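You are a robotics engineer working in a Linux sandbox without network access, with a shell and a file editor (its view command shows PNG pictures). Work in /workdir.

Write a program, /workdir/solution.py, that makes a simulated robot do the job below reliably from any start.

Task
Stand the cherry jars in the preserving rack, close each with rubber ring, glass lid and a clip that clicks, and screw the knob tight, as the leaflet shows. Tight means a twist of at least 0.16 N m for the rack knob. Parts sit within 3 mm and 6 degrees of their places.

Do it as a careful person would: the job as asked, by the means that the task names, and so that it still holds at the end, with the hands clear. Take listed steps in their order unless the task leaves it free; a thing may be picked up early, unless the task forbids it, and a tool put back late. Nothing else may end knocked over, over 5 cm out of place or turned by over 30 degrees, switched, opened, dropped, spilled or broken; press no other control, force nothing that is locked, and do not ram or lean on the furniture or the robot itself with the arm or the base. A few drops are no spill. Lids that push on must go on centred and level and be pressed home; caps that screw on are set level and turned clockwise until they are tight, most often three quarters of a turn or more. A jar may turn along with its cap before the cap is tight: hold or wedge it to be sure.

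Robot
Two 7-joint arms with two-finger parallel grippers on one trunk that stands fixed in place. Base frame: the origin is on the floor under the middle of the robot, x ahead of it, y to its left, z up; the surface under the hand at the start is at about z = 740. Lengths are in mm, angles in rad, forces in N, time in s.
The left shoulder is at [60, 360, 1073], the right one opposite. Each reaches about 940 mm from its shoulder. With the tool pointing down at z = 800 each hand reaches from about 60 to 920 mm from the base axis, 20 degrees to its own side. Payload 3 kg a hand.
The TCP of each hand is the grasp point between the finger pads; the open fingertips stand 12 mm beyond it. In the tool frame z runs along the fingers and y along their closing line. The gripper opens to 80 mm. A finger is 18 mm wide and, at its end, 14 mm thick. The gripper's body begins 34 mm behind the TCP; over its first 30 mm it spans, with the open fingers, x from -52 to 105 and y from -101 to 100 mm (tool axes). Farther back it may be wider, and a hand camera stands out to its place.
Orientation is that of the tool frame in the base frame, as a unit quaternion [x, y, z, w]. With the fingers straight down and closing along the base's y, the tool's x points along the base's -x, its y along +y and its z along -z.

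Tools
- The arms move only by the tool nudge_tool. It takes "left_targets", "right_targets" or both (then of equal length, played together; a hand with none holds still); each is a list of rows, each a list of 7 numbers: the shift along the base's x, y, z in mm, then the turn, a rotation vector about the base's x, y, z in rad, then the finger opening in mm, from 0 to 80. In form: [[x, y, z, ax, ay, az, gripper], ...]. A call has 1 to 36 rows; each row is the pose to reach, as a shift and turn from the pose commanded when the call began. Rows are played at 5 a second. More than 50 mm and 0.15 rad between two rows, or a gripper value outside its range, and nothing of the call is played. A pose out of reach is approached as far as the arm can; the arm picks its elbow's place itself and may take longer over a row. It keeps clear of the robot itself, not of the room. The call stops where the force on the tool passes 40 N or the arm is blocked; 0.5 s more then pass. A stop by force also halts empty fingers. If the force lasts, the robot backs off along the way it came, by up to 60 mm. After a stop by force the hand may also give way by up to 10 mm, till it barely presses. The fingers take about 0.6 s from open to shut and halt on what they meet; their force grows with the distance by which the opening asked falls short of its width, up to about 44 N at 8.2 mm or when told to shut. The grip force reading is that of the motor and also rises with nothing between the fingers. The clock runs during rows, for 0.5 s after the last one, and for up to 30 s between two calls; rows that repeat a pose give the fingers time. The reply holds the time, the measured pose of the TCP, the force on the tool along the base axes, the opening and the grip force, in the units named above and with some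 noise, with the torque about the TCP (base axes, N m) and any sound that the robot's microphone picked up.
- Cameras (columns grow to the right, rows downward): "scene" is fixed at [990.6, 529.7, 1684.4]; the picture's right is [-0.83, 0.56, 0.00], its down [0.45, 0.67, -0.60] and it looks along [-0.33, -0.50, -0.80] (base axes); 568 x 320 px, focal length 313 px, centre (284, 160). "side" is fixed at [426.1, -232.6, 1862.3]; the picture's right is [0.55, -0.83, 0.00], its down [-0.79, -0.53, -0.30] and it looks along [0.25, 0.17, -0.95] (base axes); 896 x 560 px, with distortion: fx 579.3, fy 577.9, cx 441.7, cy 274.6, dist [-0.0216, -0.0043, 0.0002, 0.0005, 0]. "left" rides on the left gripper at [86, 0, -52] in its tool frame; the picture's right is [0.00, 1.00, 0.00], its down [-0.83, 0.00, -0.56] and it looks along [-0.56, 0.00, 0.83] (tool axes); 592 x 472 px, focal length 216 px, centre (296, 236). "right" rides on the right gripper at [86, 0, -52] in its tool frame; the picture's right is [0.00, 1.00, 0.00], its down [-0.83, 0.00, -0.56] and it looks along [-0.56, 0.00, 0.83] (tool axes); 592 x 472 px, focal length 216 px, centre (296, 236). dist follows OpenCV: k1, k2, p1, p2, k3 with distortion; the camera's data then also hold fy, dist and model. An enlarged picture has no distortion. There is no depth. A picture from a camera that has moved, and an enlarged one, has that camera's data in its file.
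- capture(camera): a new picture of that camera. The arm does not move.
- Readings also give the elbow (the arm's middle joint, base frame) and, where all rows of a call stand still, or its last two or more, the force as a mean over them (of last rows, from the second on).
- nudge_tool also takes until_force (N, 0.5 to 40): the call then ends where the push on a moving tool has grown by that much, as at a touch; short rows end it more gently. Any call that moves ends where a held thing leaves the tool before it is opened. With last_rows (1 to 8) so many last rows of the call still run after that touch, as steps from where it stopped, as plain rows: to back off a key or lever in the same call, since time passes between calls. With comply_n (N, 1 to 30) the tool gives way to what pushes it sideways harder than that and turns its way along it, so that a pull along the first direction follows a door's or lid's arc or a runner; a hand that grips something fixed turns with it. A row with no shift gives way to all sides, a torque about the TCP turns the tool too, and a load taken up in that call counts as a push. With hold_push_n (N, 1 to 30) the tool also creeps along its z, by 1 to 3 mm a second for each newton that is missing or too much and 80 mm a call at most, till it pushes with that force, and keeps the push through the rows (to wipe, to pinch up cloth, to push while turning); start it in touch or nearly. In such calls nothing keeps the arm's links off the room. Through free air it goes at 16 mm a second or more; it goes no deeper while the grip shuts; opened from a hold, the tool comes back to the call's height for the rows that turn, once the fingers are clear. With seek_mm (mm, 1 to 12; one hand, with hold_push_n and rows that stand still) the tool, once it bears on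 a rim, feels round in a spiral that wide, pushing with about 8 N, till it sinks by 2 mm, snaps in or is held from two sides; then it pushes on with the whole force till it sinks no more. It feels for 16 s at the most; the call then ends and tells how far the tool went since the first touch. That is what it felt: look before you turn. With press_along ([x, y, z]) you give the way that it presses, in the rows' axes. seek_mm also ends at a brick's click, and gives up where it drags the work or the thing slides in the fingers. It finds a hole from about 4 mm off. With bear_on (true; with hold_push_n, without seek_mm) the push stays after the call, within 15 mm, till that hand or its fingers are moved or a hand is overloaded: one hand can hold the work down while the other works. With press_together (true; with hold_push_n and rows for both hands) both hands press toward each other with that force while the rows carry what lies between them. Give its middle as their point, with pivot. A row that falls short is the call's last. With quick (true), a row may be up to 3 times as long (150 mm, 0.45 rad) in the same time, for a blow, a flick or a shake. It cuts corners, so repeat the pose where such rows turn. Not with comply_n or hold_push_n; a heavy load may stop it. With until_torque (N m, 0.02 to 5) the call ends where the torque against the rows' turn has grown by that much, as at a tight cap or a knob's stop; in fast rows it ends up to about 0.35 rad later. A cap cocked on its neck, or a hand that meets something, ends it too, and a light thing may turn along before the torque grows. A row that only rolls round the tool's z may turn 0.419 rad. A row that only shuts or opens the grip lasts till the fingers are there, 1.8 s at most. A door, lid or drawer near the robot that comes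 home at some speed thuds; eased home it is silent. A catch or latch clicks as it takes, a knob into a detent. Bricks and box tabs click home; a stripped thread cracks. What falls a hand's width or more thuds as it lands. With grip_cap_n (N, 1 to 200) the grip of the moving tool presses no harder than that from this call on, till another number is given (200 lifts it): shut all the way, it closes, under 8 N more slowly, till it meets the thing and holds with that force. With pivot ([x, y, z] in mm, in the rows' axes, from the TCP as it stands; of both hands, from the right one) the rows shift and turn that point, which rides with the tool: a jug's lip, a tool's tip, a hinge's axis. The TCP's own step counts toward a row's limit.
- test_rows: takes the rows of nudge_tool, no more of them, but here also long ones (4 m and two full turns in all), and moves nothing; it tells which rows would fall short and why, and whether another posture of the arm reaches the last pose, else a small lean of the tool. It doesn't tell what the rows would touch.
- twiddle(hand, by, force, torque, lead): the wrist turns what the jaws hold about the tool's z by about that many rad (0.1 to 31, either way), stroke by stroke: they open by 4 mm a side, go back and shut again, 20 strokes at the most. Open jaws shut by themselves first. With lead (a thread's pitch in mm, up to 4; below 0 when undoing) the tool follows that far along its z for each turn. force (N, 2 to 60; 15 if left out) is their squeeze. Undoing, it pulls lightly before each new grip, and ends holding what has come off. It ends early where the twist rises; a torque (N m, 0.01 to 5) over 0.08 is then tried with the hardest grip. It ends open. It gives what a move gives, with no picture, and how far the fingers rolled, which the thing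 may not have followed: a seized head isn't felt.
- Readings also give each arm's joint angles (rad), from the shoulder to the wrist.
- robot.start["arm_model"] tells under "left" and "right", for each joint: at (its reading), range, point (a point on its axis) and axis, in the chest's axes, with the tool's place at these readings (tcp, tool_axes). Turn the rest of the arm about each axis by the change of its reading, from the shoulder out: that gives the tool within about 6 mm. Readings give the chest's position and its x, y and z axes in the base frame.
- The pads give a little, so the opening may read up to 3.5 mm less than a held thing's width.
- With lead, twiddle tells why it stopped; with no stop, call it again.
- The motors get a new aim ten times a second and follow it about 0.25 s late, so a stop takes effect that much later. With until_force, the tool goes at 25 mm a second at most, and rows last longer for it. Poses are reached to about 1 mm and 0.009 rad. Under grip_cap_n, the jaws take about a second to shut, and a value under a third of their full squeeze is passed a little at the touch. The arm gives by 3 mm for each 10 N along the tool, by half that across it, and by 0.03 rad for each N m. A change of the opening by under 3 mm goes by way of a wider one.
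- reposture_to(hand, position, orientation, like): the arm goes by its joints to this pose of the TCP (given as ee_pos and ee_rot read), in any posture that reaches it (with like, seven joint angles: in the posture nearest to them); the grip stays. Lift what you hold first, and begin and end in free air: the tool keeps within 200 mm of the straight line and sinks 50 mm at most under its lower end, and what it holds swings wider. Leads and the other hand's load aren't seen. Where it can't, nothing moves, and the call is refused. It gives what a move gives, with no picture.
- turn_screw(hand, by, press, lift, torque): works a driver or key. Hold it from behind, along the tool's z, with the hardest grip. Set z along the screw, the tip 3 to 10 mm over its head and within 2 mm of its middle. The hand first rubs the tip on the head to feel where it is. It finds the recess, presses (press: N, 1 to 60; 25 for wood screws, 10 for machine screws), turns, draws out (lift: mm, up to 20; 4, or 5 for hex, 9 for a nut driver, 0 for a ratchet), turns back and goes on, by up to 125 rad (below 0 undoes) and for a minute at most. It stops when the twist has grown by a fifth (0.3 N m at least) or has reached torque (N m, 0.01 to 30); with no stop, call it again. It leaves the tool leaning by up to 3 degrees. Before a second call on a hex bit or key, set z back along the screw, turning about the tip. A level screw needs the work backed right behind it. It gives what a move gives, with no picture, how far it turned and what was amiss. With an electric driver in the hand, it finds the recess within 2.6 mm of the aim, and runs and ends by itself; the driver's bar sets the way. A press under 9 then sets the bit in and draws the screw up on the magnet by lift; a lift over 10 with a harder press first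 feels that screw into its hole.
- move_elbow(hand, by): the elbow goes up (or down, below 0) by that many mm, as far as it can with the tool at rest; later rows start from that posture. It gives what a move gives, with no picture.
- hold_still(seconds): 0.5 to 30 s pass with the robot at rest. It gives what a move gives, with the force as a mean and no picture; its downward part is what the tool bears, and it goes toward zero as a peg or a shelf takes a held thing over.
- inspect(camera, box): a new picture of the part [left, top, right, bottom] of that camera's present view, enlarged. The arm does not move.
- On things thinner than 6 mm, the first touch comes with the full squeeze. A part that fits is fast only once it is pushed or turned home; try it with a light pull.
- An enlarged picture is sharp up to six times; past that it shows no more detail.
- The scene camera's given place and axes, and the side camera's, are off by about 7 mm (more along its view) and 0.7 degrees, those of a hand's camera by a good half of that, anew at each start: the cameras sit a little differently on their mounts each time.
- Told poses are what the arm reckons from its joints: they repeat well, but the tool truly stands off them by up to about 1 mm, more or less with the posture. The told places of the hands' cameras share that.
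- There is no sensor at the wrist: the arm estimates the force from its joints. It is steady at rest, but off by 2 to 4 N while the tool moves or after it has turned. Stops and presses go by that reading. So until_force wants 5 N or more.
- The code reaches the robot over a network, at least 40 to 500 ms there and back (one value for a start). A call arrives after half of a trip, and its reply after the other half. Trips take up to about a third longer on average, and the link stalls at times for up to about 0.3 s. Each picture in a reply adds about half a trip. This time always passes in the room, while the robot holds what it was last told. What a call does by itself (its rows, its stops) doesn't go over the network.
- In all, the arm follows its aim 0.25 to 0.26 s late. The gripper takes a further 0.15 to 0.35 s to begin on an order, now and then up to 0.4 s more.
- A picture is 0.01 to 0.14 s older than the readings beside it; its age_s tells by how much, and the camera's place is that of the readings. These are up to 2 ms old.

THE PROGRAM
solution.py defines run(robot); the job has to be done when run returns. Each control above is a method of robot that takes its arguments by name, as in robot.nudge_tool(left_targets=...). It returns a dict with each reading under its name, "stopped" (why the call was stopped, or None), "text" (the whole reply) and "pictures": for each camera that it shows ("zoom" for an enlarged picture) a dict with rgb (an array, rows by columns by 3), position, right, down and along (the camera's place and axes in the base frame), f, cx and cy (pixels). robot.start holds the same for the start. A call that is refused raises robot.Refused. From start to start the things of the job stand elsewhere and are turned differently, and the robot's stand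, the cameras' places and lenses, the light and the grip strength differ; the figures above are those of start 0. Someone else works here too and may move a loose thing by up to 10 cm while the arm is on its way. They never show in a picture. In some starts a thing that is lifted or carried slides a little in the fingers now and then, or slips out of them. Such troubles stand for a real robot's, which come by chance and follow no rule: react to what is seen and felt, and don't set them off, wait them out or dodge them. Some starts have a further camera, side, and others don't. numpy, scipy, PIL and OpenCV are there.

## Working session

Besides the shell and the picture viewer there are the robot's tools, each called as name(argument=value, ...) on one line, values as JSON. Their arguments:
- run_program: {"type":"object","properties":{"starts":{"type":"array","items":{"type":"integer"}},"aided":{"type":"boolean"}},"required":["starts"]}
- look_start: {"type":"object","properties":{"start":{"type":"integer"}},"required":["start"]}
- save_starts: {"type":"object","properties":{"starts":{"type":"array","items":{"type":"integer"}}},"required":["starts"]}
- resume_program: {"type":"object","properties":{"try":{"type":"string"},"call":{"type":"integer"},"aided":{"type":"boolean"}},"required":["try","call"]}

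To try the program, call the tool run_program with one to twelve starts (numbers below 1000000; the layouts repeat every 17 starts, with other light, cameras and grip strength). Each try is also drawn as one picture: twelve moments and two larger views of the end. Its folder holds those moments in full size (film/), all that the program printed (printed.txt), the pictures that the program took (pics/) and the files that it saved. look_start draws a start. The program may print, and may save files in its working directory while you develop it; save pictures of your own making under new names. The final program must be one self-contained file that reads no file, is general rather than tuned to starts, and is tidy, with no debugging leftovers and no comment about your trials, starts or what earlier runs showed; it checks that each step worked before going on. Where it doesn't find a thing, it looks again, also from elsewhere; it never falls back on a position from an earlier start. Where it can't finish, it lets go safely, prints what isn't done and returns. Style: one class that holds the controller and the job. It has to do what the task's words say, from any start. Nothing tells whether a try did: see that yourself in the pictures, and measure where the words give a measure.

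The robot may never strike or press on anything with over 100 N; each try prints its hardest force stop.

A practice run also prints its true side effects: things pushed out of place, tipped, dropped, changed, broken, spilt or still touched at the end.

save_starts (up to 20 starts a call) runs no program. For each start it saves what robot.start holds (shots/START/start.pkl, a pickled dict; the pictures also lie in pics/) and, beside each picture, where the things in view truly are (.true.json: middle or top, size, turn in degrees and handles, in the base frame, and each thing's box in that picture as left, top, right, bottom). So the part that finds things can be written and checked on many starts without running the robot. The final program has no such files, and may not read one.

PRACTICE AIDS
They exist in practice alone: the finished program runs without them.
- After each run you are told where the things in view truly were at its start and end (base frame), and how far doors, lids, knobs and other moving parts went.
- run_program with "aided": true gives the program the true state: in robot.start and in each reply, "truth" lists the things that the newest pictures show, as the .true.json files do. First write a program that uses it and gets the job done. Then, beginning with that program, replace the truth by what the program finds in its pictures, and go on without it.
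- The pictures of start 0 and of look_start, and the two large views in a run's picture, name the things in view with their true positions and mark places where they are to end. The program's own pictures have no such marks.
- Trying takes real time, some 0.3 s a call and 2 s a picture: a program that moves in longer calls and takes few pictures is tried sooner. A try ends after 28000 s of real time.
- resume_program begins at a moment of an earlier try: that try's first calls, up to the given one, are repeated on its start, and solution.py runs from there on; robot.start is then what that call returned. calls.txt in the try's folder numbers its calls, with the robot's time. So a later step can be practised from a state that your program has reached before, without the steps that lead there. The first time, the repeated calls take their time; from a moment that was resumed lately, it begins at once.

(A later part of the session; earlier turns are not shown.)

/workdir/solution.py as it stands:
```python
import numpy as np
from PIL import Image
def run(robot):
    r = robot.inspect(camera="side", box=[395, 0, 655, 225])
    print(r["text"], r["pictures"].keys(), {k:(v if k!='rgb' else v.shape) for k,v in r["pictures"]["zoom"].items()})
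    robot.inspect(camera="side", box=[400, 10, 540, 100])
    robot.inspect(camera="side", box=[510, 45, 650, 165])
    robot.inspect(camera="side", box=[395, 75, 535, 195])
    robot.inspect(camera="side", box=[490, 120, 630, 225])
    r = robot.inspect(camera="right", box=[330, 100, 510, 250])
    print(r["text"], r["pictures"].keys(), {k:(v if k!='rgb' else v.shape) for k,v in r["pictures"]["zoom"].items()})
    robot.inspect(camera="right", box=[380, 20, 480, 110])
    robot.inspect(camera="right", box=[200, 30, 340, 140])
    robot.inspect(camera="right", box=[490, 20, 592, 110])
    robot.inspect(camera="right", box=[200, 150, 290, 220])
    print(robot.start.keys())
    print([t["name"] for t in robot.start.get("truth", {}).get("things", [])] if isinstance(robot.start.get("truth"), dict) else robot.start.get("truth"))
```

View /workdir/runs/002_start0/pics/001_zoom.png

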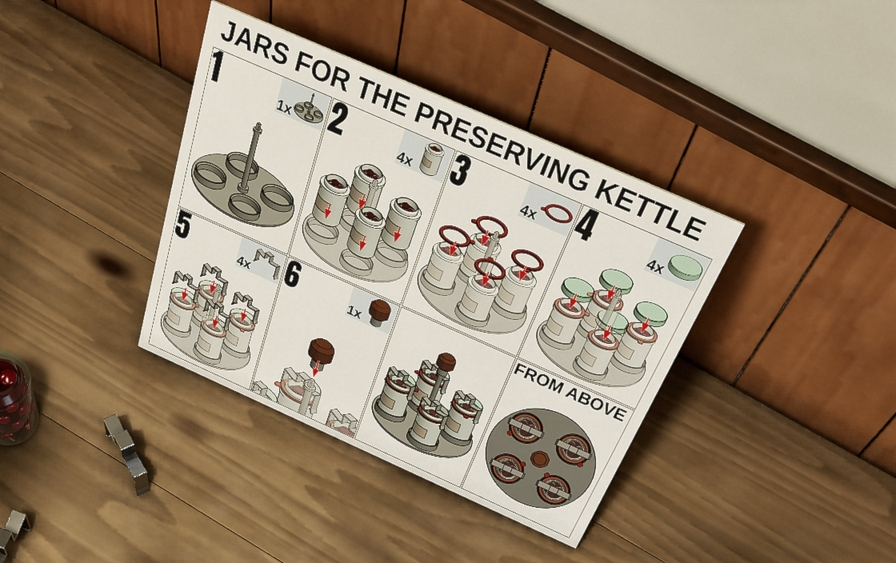

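View /workdir/runs/002_start0/pics/003_zoom.png

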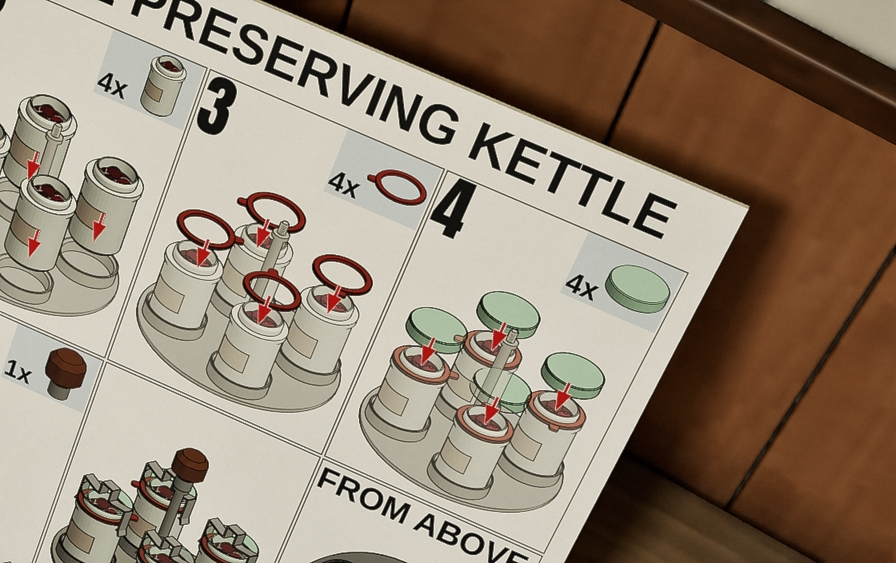

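View /workdir/runs/002_start0/pics/004_zoom.png

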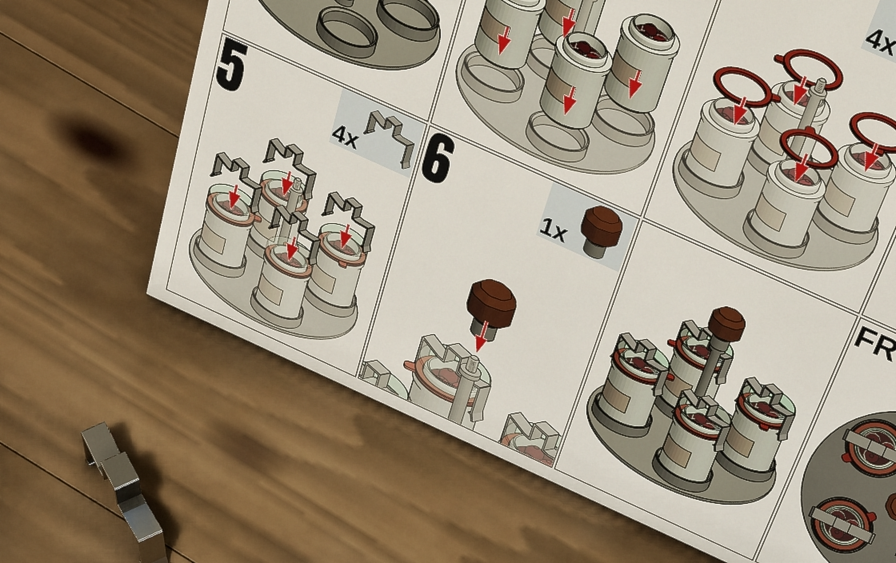

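View /workdir/runs/002_start0/pics/005_zoom.png

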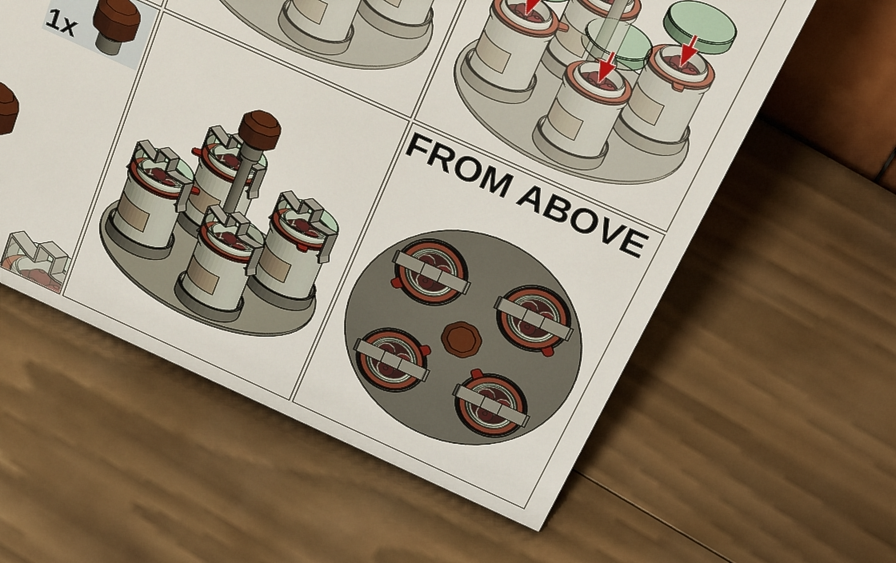

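View /workdir/runs/002_start0/pics/006_zoom.png

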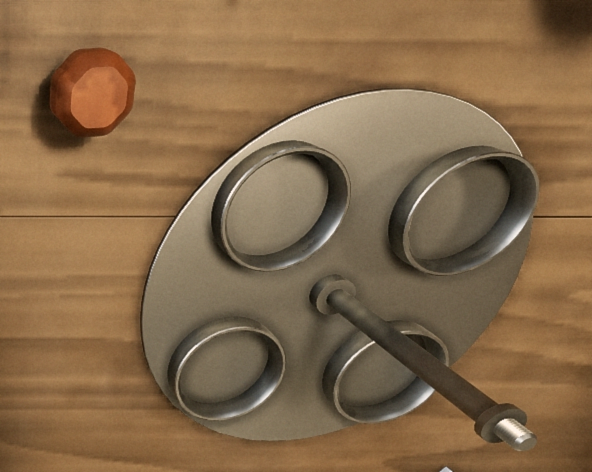

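View /workdir/runs/002_start0/film.png

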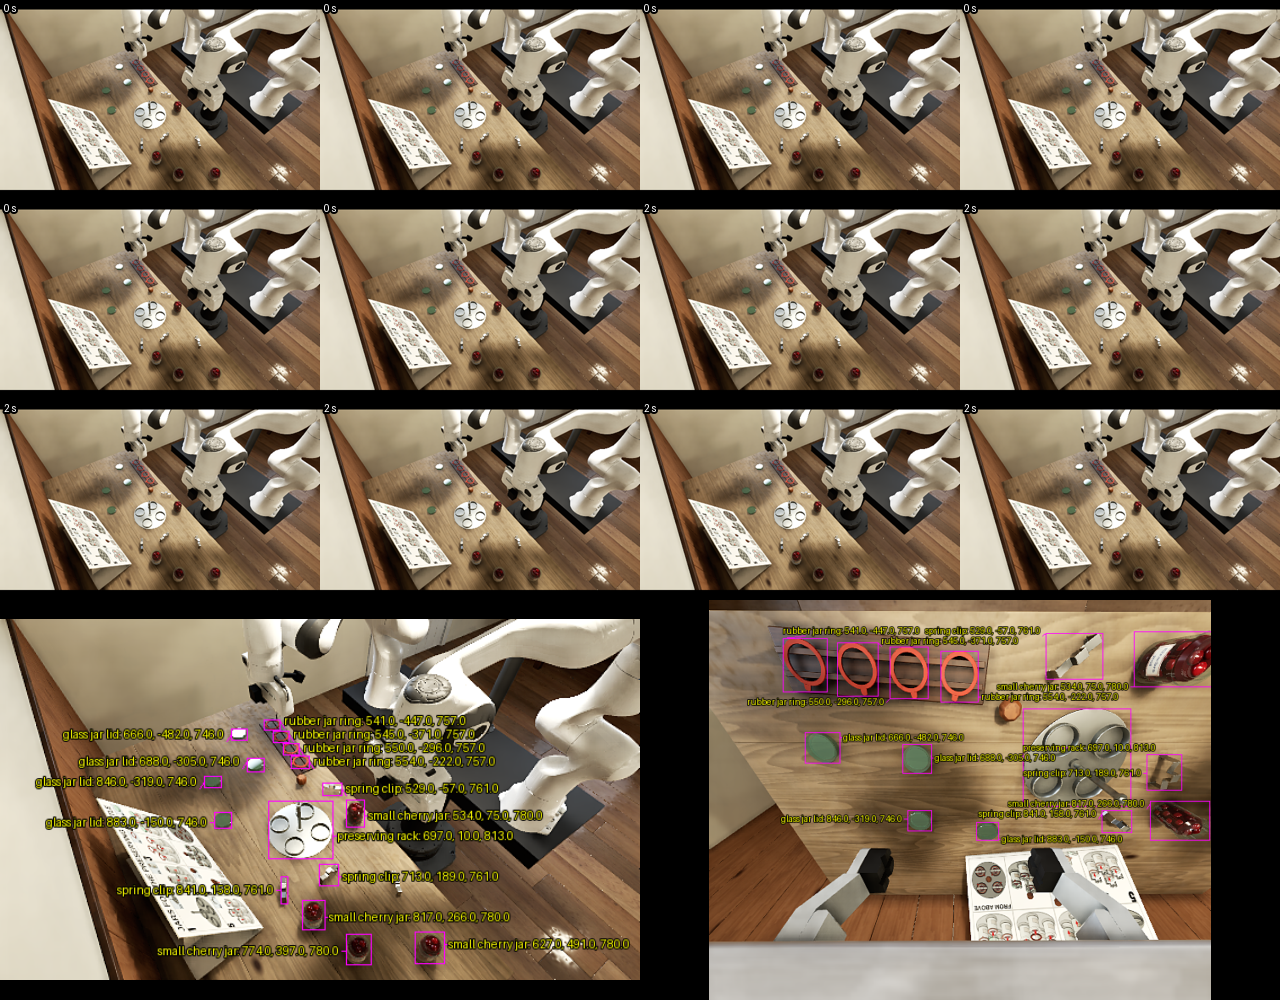

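```bash
cd /workdir; mkdir -p dev; cat > dev/base.py <<'EOF'
import numpy as np, cv2, math, json, pickle
from scipy.spatial.transform import Rotation as Rot
np.set_printoptions(suppress=True, precision=2, linewidth=200)
DOWN = Rot.from_quat([0, 1, 0, 0])
def down(yaw=0.0, pitch=0.0):
    return Rot.from_euler('z', yaw) * Rot.from_euler('y', pitch) * DOWN
class Dev:
    def __init__(s, robot):
        s.r = robot; s.last = robot.start
        s.grip = {h: min(80, round(robot.start[h + '_grip_width'])) for h in ('left', 'right')}
        s.n = 0
    def pos(s, h): return np.array(s.last[h + '_ee_pos'])
    def rot(s, h): return Rot.from_quat(s.last[h + '_ee_rot'])
    def call(s, name, **kw):
        r = getattr(s.r, name)(**kw); s.n += 1
        if 'left_ee_pos' in r: s.last = r
        return r
    def go(s, h, p, R=None, g=None, step=45, hold=0, **kw):
        if g is not None: s.grip[h] = g
        R = s.rot(h) if R is None else R
        d = np.array(p, float) - s.pos(h); a = (R * s.rot(h).inv()).as_rotvec()
        n = max(1, int(math.ceil(max(np.linalg.norm(d) / step, np.linalg.norm(a) / 0.14))))
        rows = [[*(d * (i / n)), *(a * (i / n)), s.grip[h]] for i in range(1, n + 1)]
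        rows += [rows[-1]] * hold
        rows = [[float(x) for x in r] for r in rows]
        if len(rows) > 36:
            s.call('nudge_tool', **{h + '_targets': rows[:36]}, **kw)
            return s.go(h, p, R, g, step, hold, **kw)
        r = s.call('nudge_tool', **{h + '_targets': rows}, **kw)
        s.show(h, r)
        return r
    def show(s, h, r):
        extra = [l for l in r['text'].split('\n') if not l.startswith(('left_', 'right_', 'chest', 't:'))]
        print(s.n, 't', r['t'], h, r[h + '_ee_pos'], np.degrees((s.rot(h) * DOWN.inv()).as_rotvec()), 'F', r[h + '_contact_force'], 'T', r[h + '_ft_torque'], 'w', r[h + '_grip_width'], r[h + '_gripper_force'], r['stopped'], extra, list(r.get('pictures', {})))
    def cam(s, h):
        R = s.rot(h); p = s.pos(h)
        al = np.array([-0.5631, 0, 0.8264]); dn = np.array([-0.8264, 0, -0.5631])
        return dict(position=p + R.apply([86.8, 0, -51.8]), right=R.apply([0, 1, 0]), down=R.apply(dn), along=R.apply(al), f=216.4, cx=296., cy=236.)
    def zoom(s, h, P, half_mm):
        c = s.cam(h); d = np.array(P) - c['position']; z = d @ c['along']
        u = c['cx'] + c['f'] * (d @ c['right']) / z; v = c['cy'] + c['f'] * (d @ c['down']) / z
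        hh = max(39.3, half_mm * c['f'] / z); hw = hh * 592 / 472
        u = np.clip(u, hw, 592 - hw); v = np.clip(v, hh, 472 - hh)
        r = s.call('inspect', camera=h, box=[int(u - hw), int(v - hh), int(u + hw), int(v + hh)])
        print(s.n, 'zoom', h, P, r['text'])
        return r['pictures']['zoom']
    def aim(s, h, P, dist, yaw=0.0, elev=55.7):
        """camera looks at P from dist with the given elevation"""
        R = down(yaw, math.radians(elev - 55.73))
        al = R.apply([-0.5631, 0, 0.8264])
        return np.array(P) - dist * al - R.apply([86.8, 0, -51.8]), R
EOF
cat > dev/e1.py <<'EOF'
def run(robot):
    d = Dev(robot)
    d.go('left', [500, 400, 1100])
    d.go('right', [800, -50, 1000], down(0, -0.2))
    d.call('capture', camera='right')
    r = d.call('inspect', camera='right', box=[200, 180, 400, 340])
    r = d.call('inspect', camera='right', box=[150, 180, 300, 300])
    # rack from above
    p, R = d.aim('right', [697, 10, 760], 330, 0, 88)
    d.go('right', p, R)
    d.zoom('right', [697, 10, 760], 120)
    p, R = d.aim('right', [697, 10, 850], 200, 0, 40)
    d.go('right', p, R)
    d.zoom('right', [697, 10, 870], 30)
    d.zoom('right', [697, 10, 750], 70)
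    # knob
    d.go('right', [650, -130, 1000], down())
    p, R = d.aim('right', [620, -140, 760], 200, 0, 40)
    d.go('right', p, R)
    d.zoom('right', [620, -140, 760], 50)
    p, R = d.aim('right', [554, -222, 757], 180, 0, 55)
    d.go('right', p, R)
    d.zoom('right', [554, -222, 757], 50)
    p, R = d.aim('right', [688, -305, 746], 200, 0, 35)
    d.go('right', p + [0,0,60], R)
    d.go('right', p, R)
    d.zoom('right', [688, -305, 746], 35)
    d.go('right', [550, -300, 1050], down())
    # left: jar, clip
    p, R = d.aim('left', [627, 491, 790], 230, 0, 35)
    d.go('left', p, R)
    d.zoom('left', [627, 491, 785], 50)
    p, R = d.aim('left', [627, 491, 810], 180, 0, 70)
    d.go('left', p, R)
    d.zoom('left', [627, 491, 815], 40)
    p, R = d.aim('left', [555, 290, 760], 210, -0.3, 35)
    d.go('left', p + [0,0,80], R)
    d.go('left', p, R)
    d.zoom('left', [555, 290, 760], 50)
EOF
cat dev/base.py dev/e1.py > solution.py
```

```text
(no output)
```

run_program(starts=[0])

```text
start 0: the program ran to its end; ended at 27 s after 26 calls; force stops 0; side effects: none; picture: runs/003_start0/film.png
truly, at the start (base frame, mm): preserving rack middle [697.0, 10.0, 813.0], turned -91.0 degrees; small cherry jar middle [534.0, 75.0, 780.0], turned -2.0 degrees; rubber jar ring middle [554.0, -222.0, 757.0], turned -13.0 degrees; glass jar lid middle [883.0, -150.0, 746.0], turned -10.0 degrees; small cherry jar middle [774.0, 397.0, 780.0], turned 148.0 degrees; rubber jar ring middle [550.0, -296.0, 757.0], turned 7.0 degrees; glass jar lid middle [666.0, -482.0, 746.0], turned -80.0 degrees; small cherry jar middle [627.0, 491.0, 780.0], turned 169.0 degrees; rubber jar ring middle [545.0, -371.0, 757.0], turned 2.0 degrees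; glass jar lid middle [846.0, -319.0, 746.0], turned 149.0 degrees; small cherry jar middle [817.0, 266.0, 780.0], turned 169.0 degrees; rubber jar ring middle [541.0, -447.0, 757.0], turned -18.0 degrees; glass jar lid middle [688.0, -305.0, 746.0], turned -59.0 degrees; spring clip middle [529.0, -57.0, 761.0], turned 132.0 degrees; spring clip middle [713.0, 189.0, 761.0], turned -170.0 degrees; spring clip middle [841.0, 158.0, 761.0], turned -120.0 degrees
truly, at the end (base frame, mm): preserving rack middle [697.0, 10.0, 813.0], turned -91.0 degrees; small cherry jar middle [534.0, 75.0, 780.0], turned -2.0 degrees; rubber jar ring middle [554.0, -222.0, 757.0], turned -13.0 degrees; glass jar lid middle [883.0, -150.0, 746.0], turned -10.0 degrees; small cherry jar middle [774.0, 397.0, 780.0], turned 148.0 degrees; rubber jar ring middle [550.0, -296.0, 757.0], turned 7.0 degrees; glass jar lid middle [666.0, -482.0, 746.0], turned -80.0 degrees; small cherry jar middle [627.0, 491.0, 780.0], turned 169.0 degrees; rubber jar ring middle [545.0, -371.0, 757.0], turned 2.0 degrees; glass jar lid middle [846.0, -319.0, 746.0], turned 149.0 degrees; small cherry jar middle [817.0, 266.0, 780.0], turned 169.0 degrees; rubber jar ring middle [541.0, -447.0, 757.0], turned -18.0 degrees; glass jar lid middle [688.0, -305.0, 746.0], turned -59.0 degrees; spring clip middle [529.0, -57.0, 761.0], turned 132.0 degrees; spring clip middle [713.0, 189.0, 761.0], turned -170.0 degrees; spring clip middle [841.0, 158.0, 761.0], turned -120.0 degrees
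zoom right [697, 10, 870] 5.98 times; it has an f, cx and cy of its own
10 zoom right [697, 10, 750] 4.08 times; it has an f, cx and cy of its own
11 t 11.0 right [648.8, -129.1, 1000.5] [ 0.34 -0.34  0.46] F [-0.4, 1.2, 0.6] T [-0.34, -0.06, 0.01] w 80.1 0.0 None ["right joints allow a turn about the tool's z of: [1.745, -4.189]"] []
12 t 13.2 right [564.7, -140.4, 863.0] [ -0.34 -15.51  -0.34] F [-1.2, 0.2, 0.5] T [-0.27, -0.18, -0.01] w 80.1 0.0 None ["right joints allow a turn about the tool's z of: [2.443, -4.887]"] []
13 zoom right [620, -140, 760] 4.35 times; it has an f, cx and cy of its own
14 t 14.5 right [537.8, -221.7, 853.7] [ 0.11 -0.8  -0.11] F [-0.8, 1.0, -0.5] T [-0.16, -0.06, -0.02] w 80.1 0.0 None ["right joints allow a turn about the tool's z of: [1.92, -4.712]"] []
15 zoom right [554, -222, 757] 3.93 times; it has an f, cx and cy of its own
16 t 15.9 right [624.7, -305.7, 903.4] [ -0.12 -20.62   0.12] F [-1.5, -0.2, 0.8] T [-0.17, 0.06, 0.06] w 80.1 0.1 None ["right joints allow a turn about the tool's z of: [2.793, -4.538]"] []
17 t 17.0 right [622.6, -304.5, 842.7] [ -0.23 -20.62   0.  ] F [-0.9, -0.2, -1.1] T [-0.09, -0.07, 0.0] w 80.1 0.2 None ["right joints allow a turn about the tool's z of: [2.793, -4.712]"] []
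18 zoom right [688, -305, 746] 5.97 times; it has an f, cx and cy of its own
19 t 18.8 right [550.0, -300.0, 1049.1] [ 0.23 -0.34  0.11] F [-0.3, -0.5, -0.7] T [0.0, 0.07, 0.14] w 80.1 0.0 None ["right joints allow a turn about the tool's z of: [1.92, -3.665]"] []
20 t 21.3 left [536.6, 491.6, 904.6] [  0.   -20.51   0.12] F [0.2, -0.1, 1.2] T [-0.03, 0.17, -0.09] w 80.1 0.1 None ["left joints allow a turn about the tool's z of: [2.967, -2.967]"] []
21 zoom left [627, 491, 785] 5.10 times; it has an f, cx and cy of its own
22 t 23.2 left [636.5, 491.2, 907.3] [ 0.11 14.25  0.  ] F [-1.2, 1.5, -0.8] T [-0.02, -0.04, 0.05] w 80.1 0.1 None ["left joints allow a turn about the tool's z of: [4.014, -2.793]"] []
23 zoom left [627, 491, 815] 4.77 times; it has an f, cx and cy of its own
24 t 25.2 left [485.4, 312.9, 942.9] [ -3.12 -21.16 -17.11] F [0.7, 0.5, 0.0] T [-0.1, 0.21, -0.08] w 80.1 0.0 None ["left joints allow a turn about the tool's z of: [4.189, -3.142]"] []
25 t 26.7 left [486.6, 309.8, 862.2] [ -3.24 -20.13 -16.89] F [0.0, 0.4, 0.3] T [-0.07, -0.2, -0.13] w 80.1 0.1 None ["left joints allow a turn about the tool's z of: [2.269, -3.316]"] []
26 zoom left [555, 290, 760] 4.54 times; it has an f, cx and cy of its own
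```

```bash
cd /workdir; cat > dev/mont.py <<'EOF'
import sys, cv2, numpy as np
def mont(files, out, cols=2, w=592):
    ims=[]
    for f in files:
        im=cv2.imread(f) if isinstance(f,str) else f
        im=cv2.resize(im,(w,int(round(im.shape[0]*w/im.shape[1]))),interpolation=cv2.INTER_AREA if w<im.shape[1] else cv2.INTER_CUBIC)
        if isinstance(f,str): cv2.putText(im,f.split('/')[-1][:-4],(3,14),0,0.5,(0,255,255),1)
        ims.append(im)
    h=max(i.shape[0] for i in ims)
    rows=(len(ims)+cols-1)//cols
    M=np.zeros((rows*h,cols*w,3),np.uint8)
    for k,im in enumerate(ims): M[k//cols*h:k//cols*h+im.shape[0],k%cols*w:k%cols*w+w]=im
    cv2.imwrite(out,M)
if __name__=='__main__':
    mont(sys.argv[4:],sys.argv[1],int(sys.argv[2]),int(sys.argv[3]))
EOF
ls runs/003_start0/pics/*.png; cd runs/003_start0/pics; python3 /workdir/dev/mont.py /tmp/a.png 2 592 $(ls *zoom.png | head -4);  python3 /workdir/dev/mont.py /tmp/b.png 2 592 $(ls *zoom.png | tail -n +5 | head -4); python3 /workdir/dev/mont.py /tmp/c.png 2 592 $(ls *zoom.png | tail -n +9) 001_right.png
```

```text
runs/003_start0/pics/000_left.png
runs/003_start0/pics/000_right.png
runs/003_start0/pics/000_scene.png
runs/003_start0/pics/000_side.png
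runs/003_start0/pics/003_right.png
runs/003_start0/pics/004_zoom.png
runs/003_start0/pics/005_zoom.png
runs/003_start0/pics/008_zoom.png
runs/003_start0/pics/010_zoom.png
runs/003_start0/pics/011_zoom.png
runs/003_start0/pics/015_zoom.png
runs/003_start0/pics/017_zoom.png
runs/003_start0/pics/020_zoom.png
runs/003_start0/pics/024_zoom.png
runs/003_start0/pics/026_zoom.png
runs/003_start0/pics/030_zoom.png[ WARN:0@0.035] global loadsave.cpp:275 findDecoder imread_('001_right.png'): can't open/read file: check file path/integrity
Traceback (most recent call last):
  File "/workdir/dev/mont.py", line 15, in <module>
    mont(sys.argv[4:],sys.argv[1],int(sys.argv[2]),int(sys.argv[3]))
    ~~~~^^^^^^^^^^^^^^^^^^^^^^^^^^^^^^^^^^^^^^^^^^^^^^^^^^^^^^^^^^^^
  File "/workdir/dev/mont.py", line 6, in mont
    im=cv2.resize(im,(w,int(round(im.shape[0]*w/im.shape[1]))),interpolation=cv2.INTER_AREA if w<im.shape[1] else cv2.INTER_CUBIC)
                                  ^^^^^^^^
AttributeError: 'NoneType' object has no attribute 'shape'
```

View /tmp/a.png

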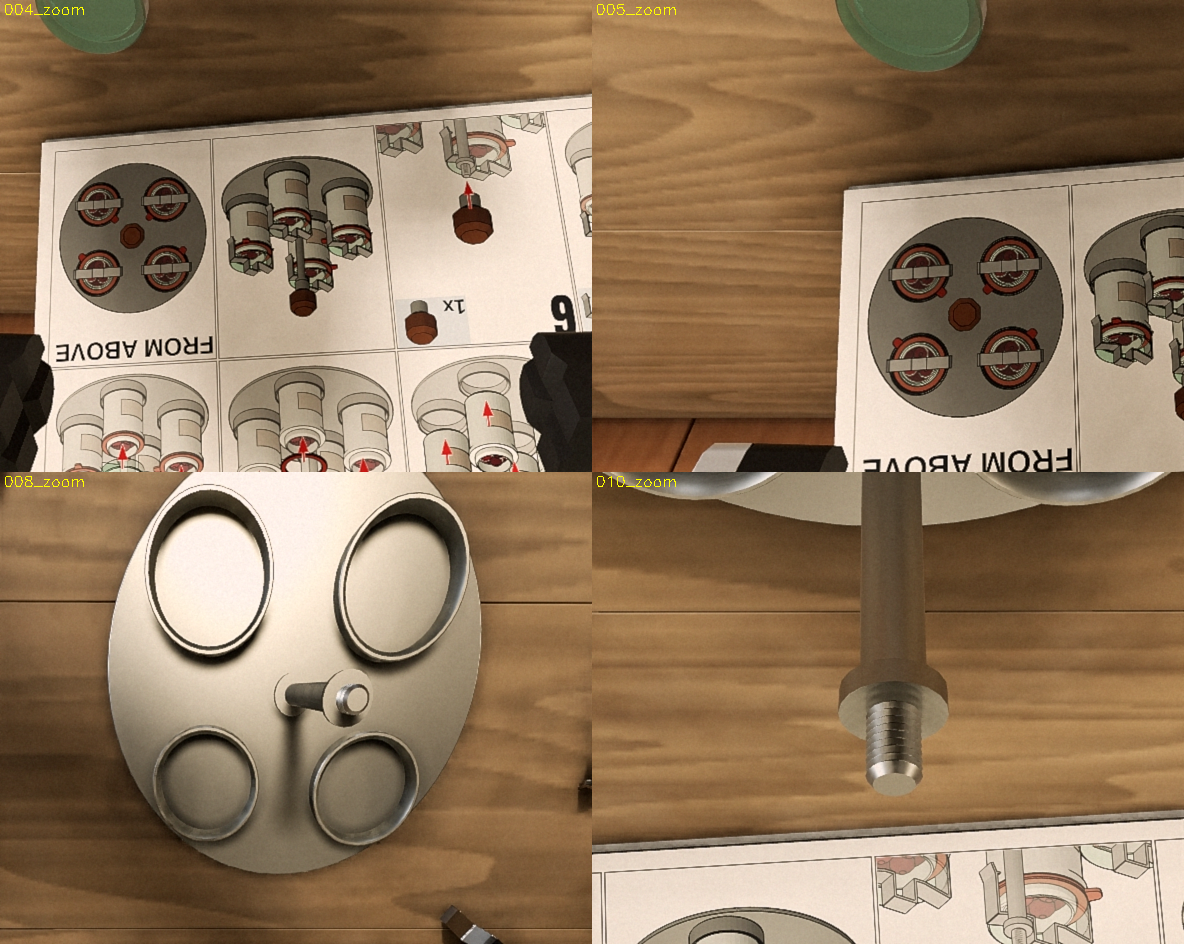

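View /tmp/b.png

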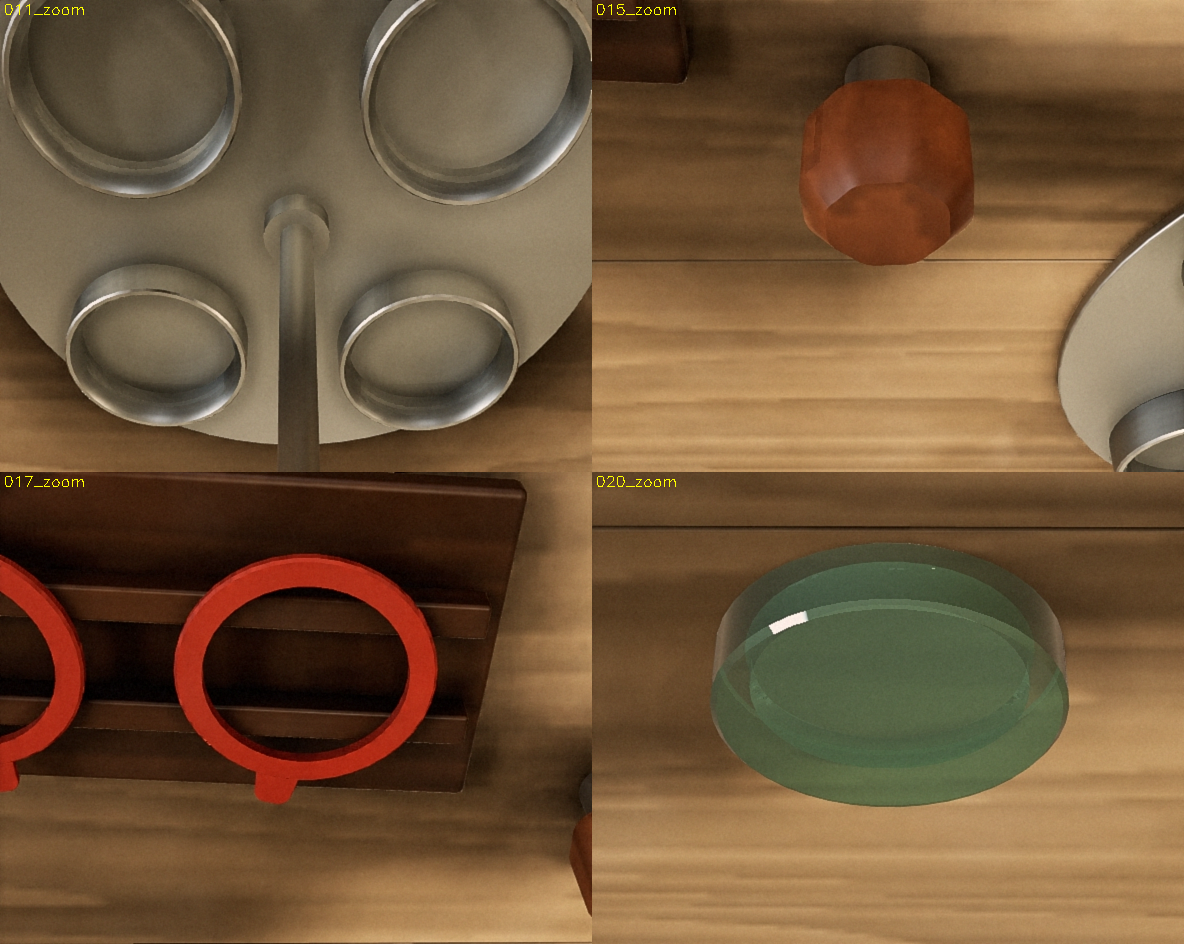

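View /tmp/c.png

```text
The path /tmp/c.png does not exist. Please provide a valid path.
```

```bash
cd /workdir/runs/003_start0/pics; python3 /workdir/dev/mont.py /tmp/c.png 2 592 024_zoom.png 026_zoom.png 030_zoom.png 003_right.png
```

```text
(no output)
```

View /tmp/c.png

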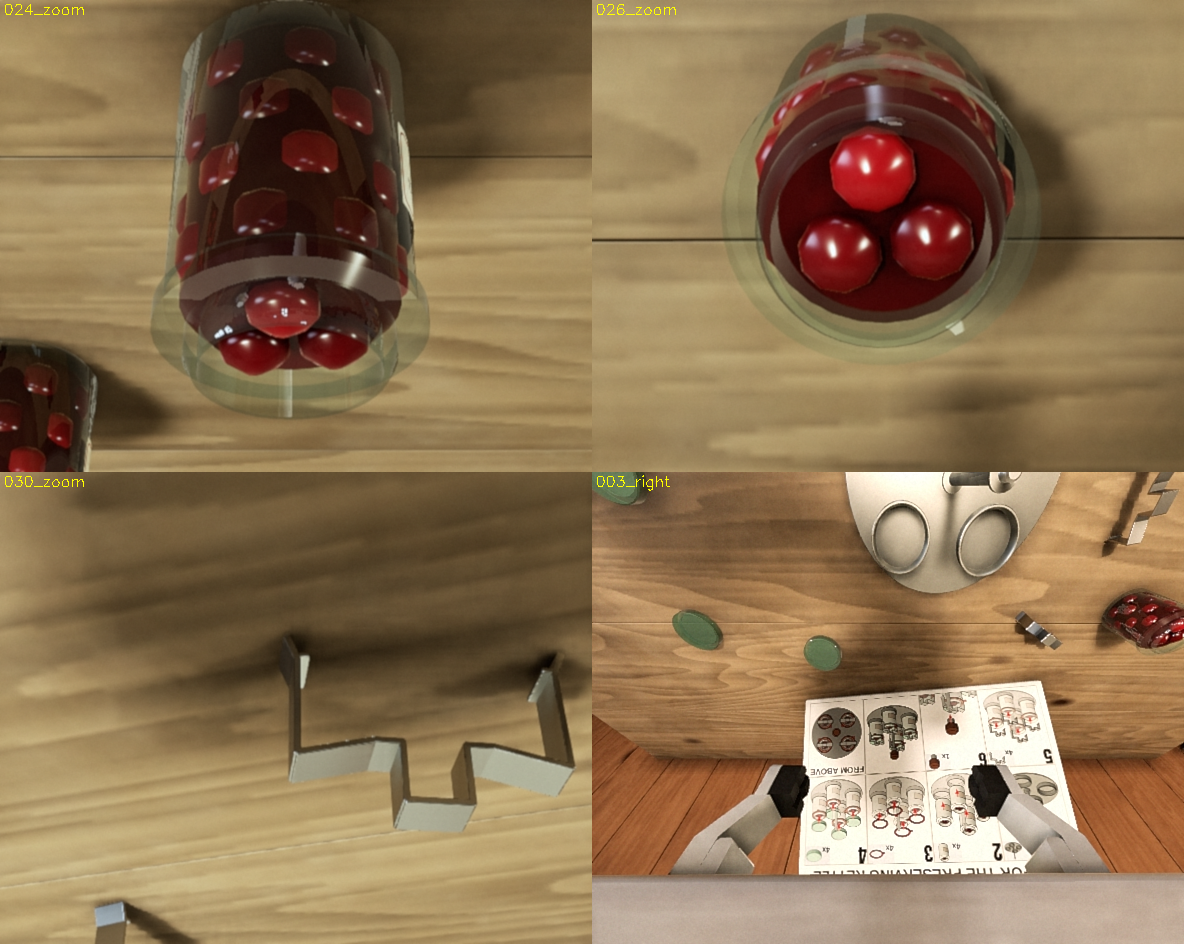

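```bash
cd /workdir; python3 - <<'EOF'
import sys; sys.path.insert(0,'dev')
from mont import mont
import pickle,cv2
for name,rng in (('a',range(1,9)),('b',range(9,17))):
    ims=[]
    for i in rng:
        s=pickle.load(open(f'shots/{i}/start.pkl','rb'))
        for c in ('right','left'):
            im=cv2.cvtColor(s['pictures'][c]['rgb'],cv2.COLOR_RGB2BGR)[:400].copy()
            cv2.putText(im,f'{i}{c[0]}',(3,24),0,0.9,(0,255,255),2)
            ims.append(im)
    mont(ims,f'/tmp/{name}.png',4,450)
EOF
```

```text
(no output)
```

View /tmp/a.png

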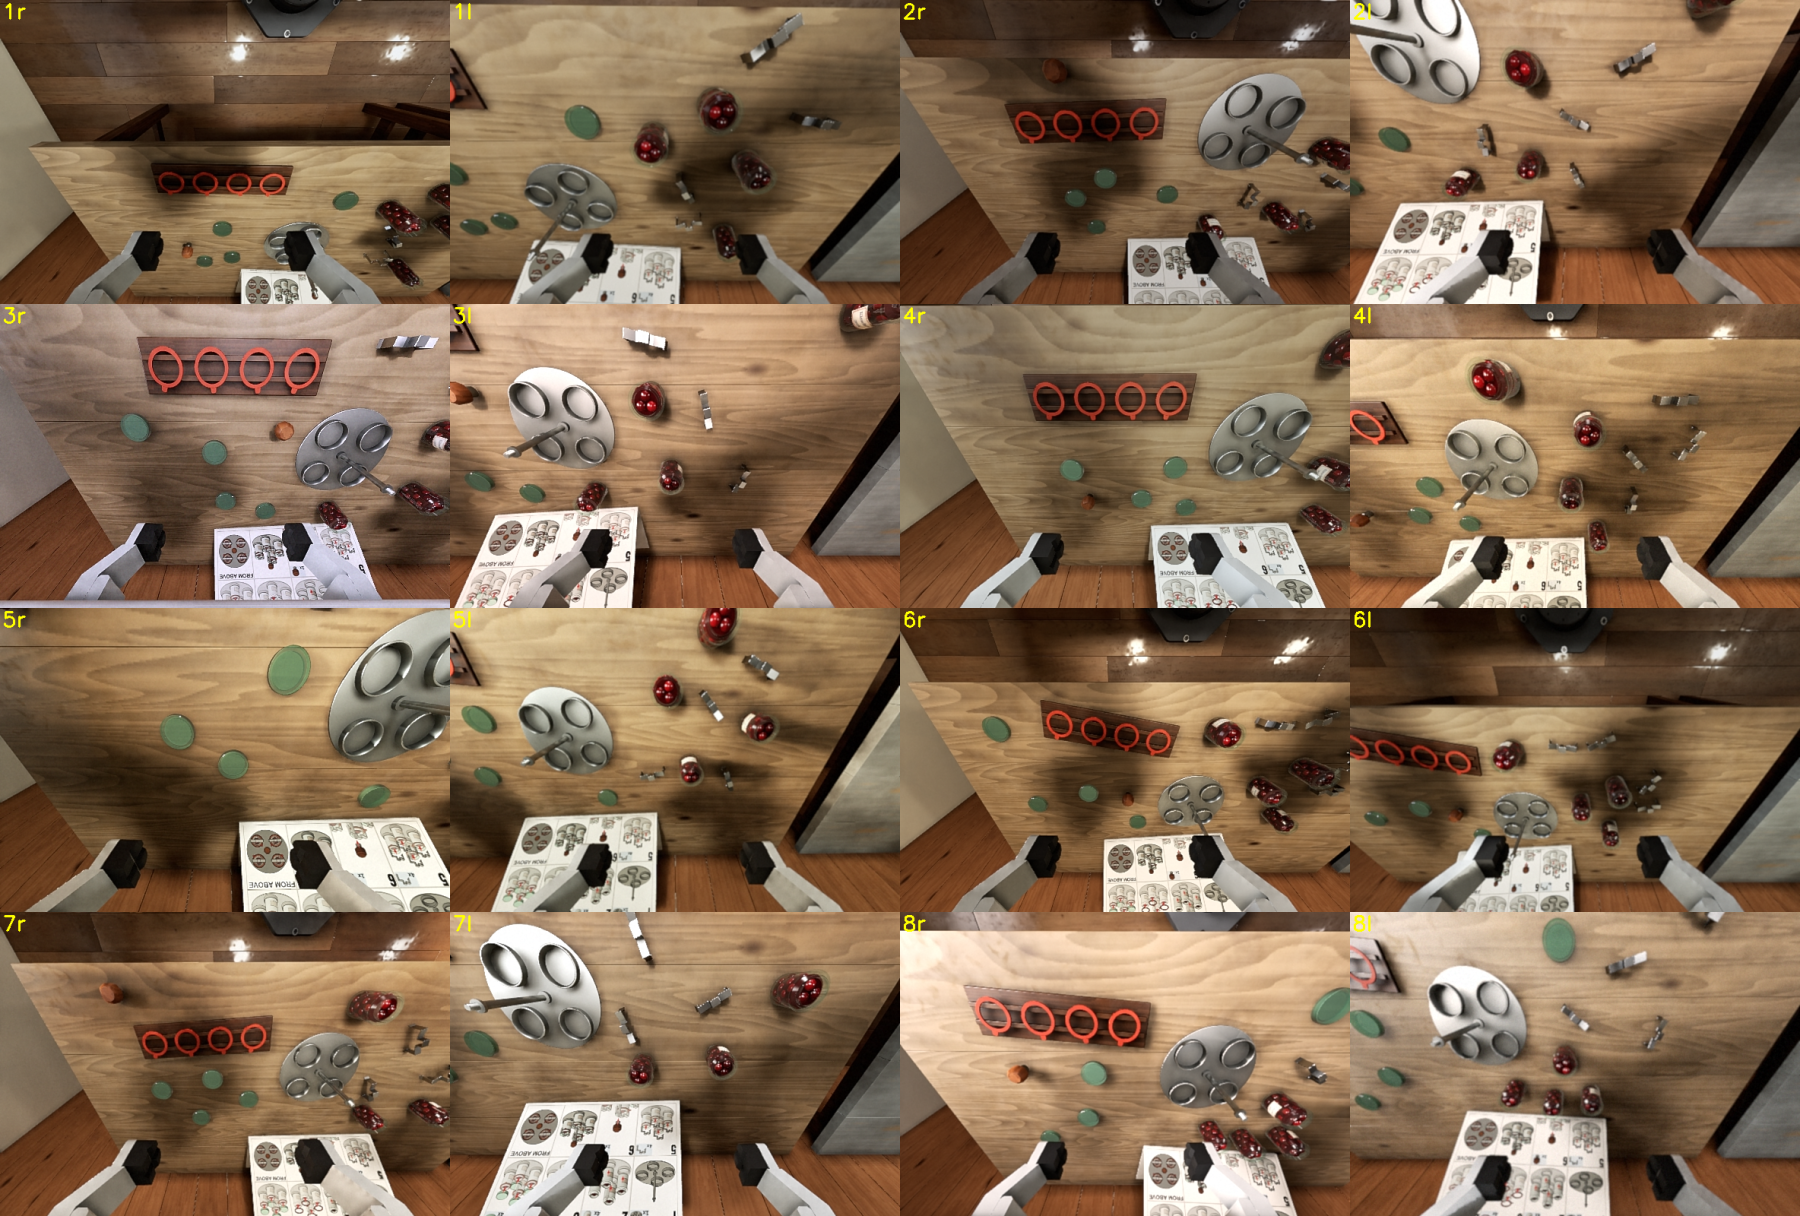

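View /tmp/b.png

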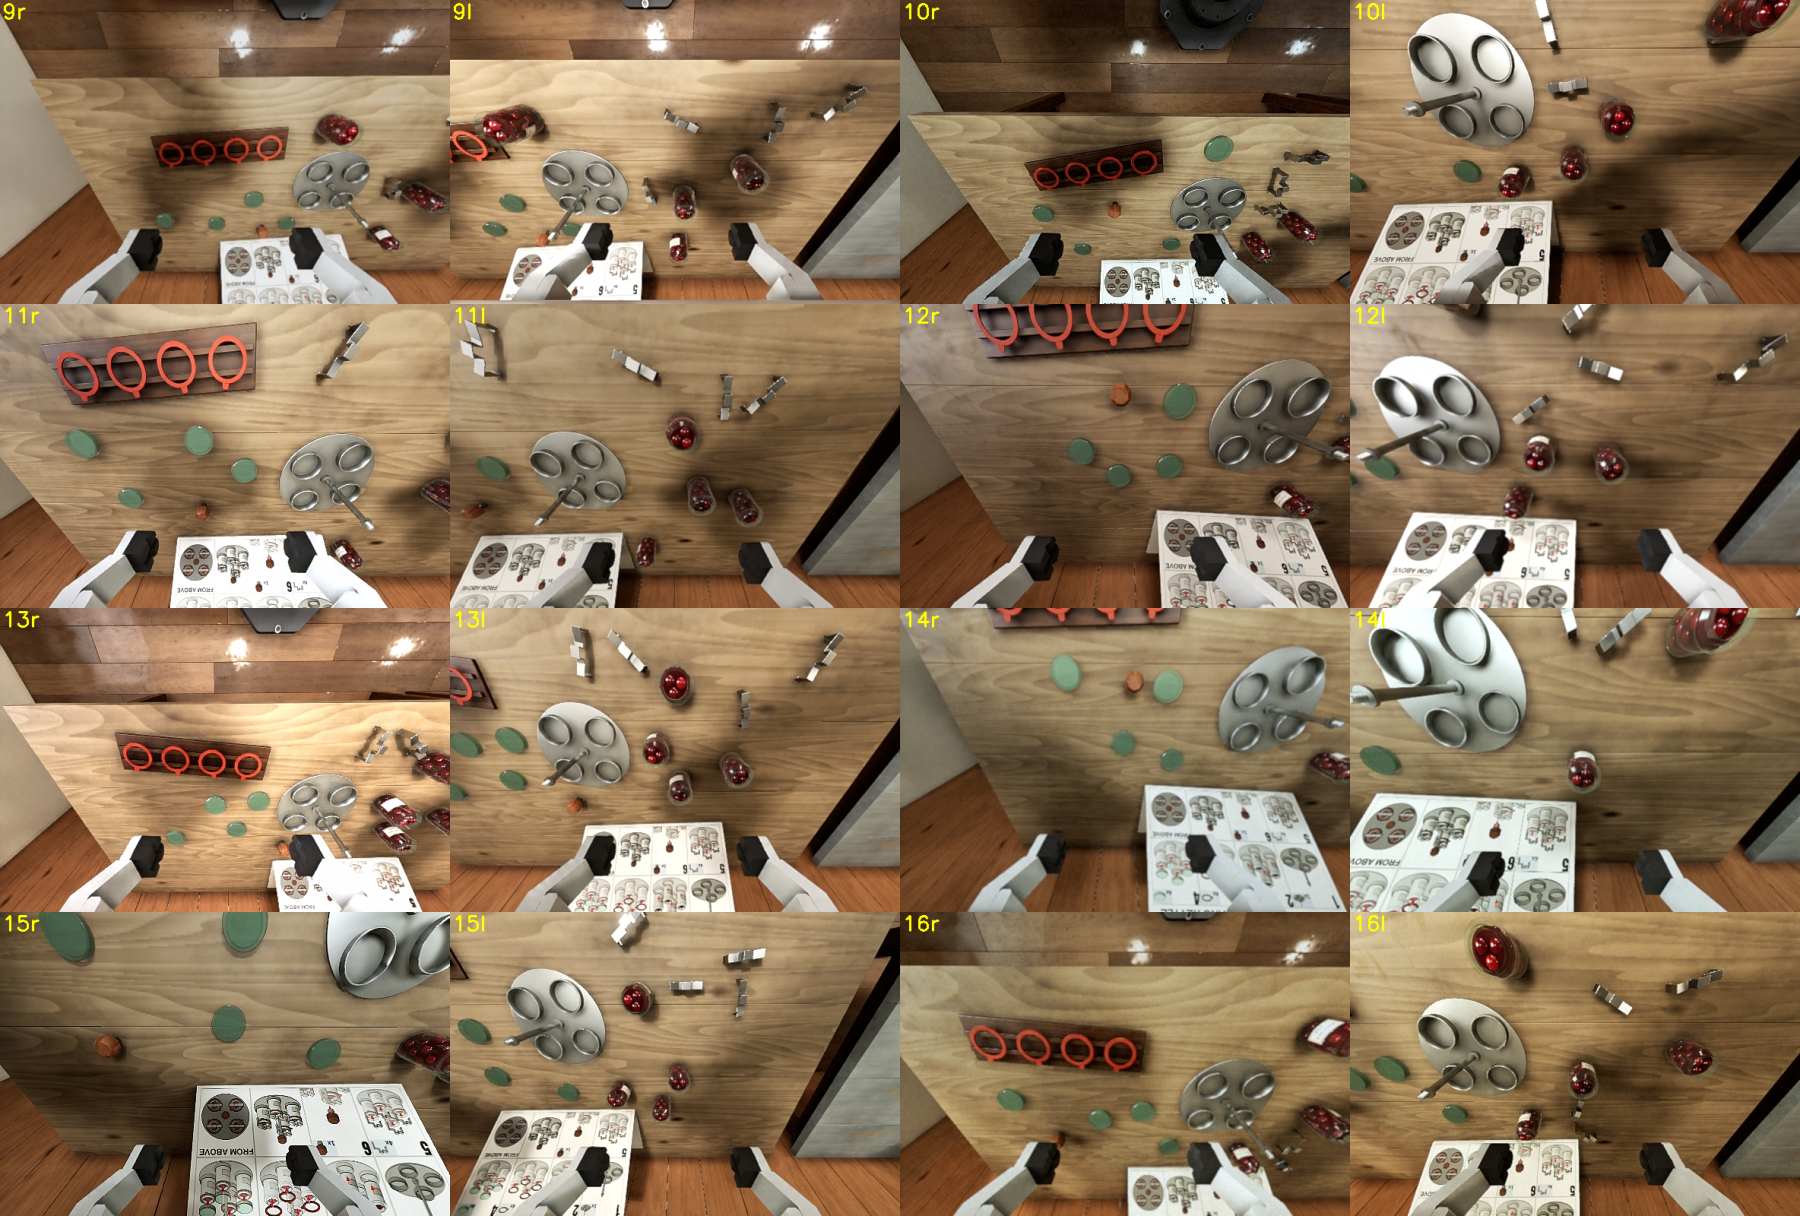

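```bash
cd /workdir; python3 - <<'EOF'
s=open('dev/base.py').read()
s=s.replace("""        r = getattr(s.r, name)(**kw); s.n += 1
""","""        r = getattr(s.r, name)(**kw); s.n += 1
        for c, p in r.get('pictures', {}).items():
            s.pics.append(dict(p, call=s.n, hand=kw.get('camera'), tag=s.tag, ee=s.last.get(str(kw.get('camera')) + '_ee_pos'), q=s.last.get(str(kw.get('camera')) + '_ee_rot'), w=s.last.get(str(kw.get('camera')) + '_grip_width'), joints=s.last.get(str(kw.get('camera')) + '_joint angles')))
""").replace("        s.n = 0\n","        s.n = 0; s.pics = []; s.tag = ''; s.log = open('log.txt', 'w')\n")
s=s.replace("        print(s.n, 't'","        s.p(s.n, 't'").replace("        print(s.n, 'zoom'","        s.p(s.n, 'zoom'")
s=s.replace("    def pos(s, h)","    def p(s, *a): print(*a, file=s.log, flush=True)\n    def save(s): pickle.dump(s.pics, open('pics.pkl', 'wb'))\n    def pos(s, h)")
s=s.replace("if not l.startswith(('left_', 'right_', 'chest', 't:'))","if not l.startswith(('left_', 'right_', 'chest', 't:', 'truth')) and 'joints allow' not in l")
open('dev/base.py','w').write(s)
EOF
cat > dev/e2.py <<'EOF'
def run(robot):
    d = Dev(robot)
    d.tag = 'grip'
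    d.go('right', [560, -170, 1050], down(), hold=2)
    p, R = d.aim('left', [560, -170, 1084], 420, -math.pi / 2, 0)
    d.go('left', p, R, hold=2)
    d.zoom('left', [540, -170, 1110], 110)
    d.go('right', [560, -170, 1050], down(math.pi / 2), hold=2)
    d.zoom('left', [560, -170, 1110], 110)
    d.go('right', [560, -170, 1050], down(math.pi / 2), g=54, hold=5)
    d.zoom('left', [560, -170, 1065], 50)
    d.go('right', [560, -170, 1050], down(math.pi / 2), g=14, hold=5)
    d.zoom('left', [560, -170, 1065], 50)
    d.go('right', [560, -170, 1050], down(0), g=80, hold=5)
    d.zoom('left', [560, -170, 1065], 50)
    d.go('left', [560, 350, 1100], down(0), hold=2)
    for h, P in (('right', [680, -380, 740]), ('left', [600, 330, 740])):
        d.tag = 'cal'
        for yaw, elev, dist in ((0, 56, 330), (0.9, 56, 300), (1.6, 75, 300), (0.6, 85, 300), (0, 35, 400), (-0.8, 45, 350), (-1.5, 70, 300), (0, 70, 250)):
            p, R = d.aim(h, P, dist, yaw, elev)
            d.go(h, p, R, hold=2)
            d.call('capture', camera=h)
            d.zoom(h, P, 130)
        d.go(h, [500, 400 if h == 'left' else -400, 1100], down(0))
    d.save()
EOF
cat dev/base.py dev/e2.py > solution.py
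```

```text
(no output)
```

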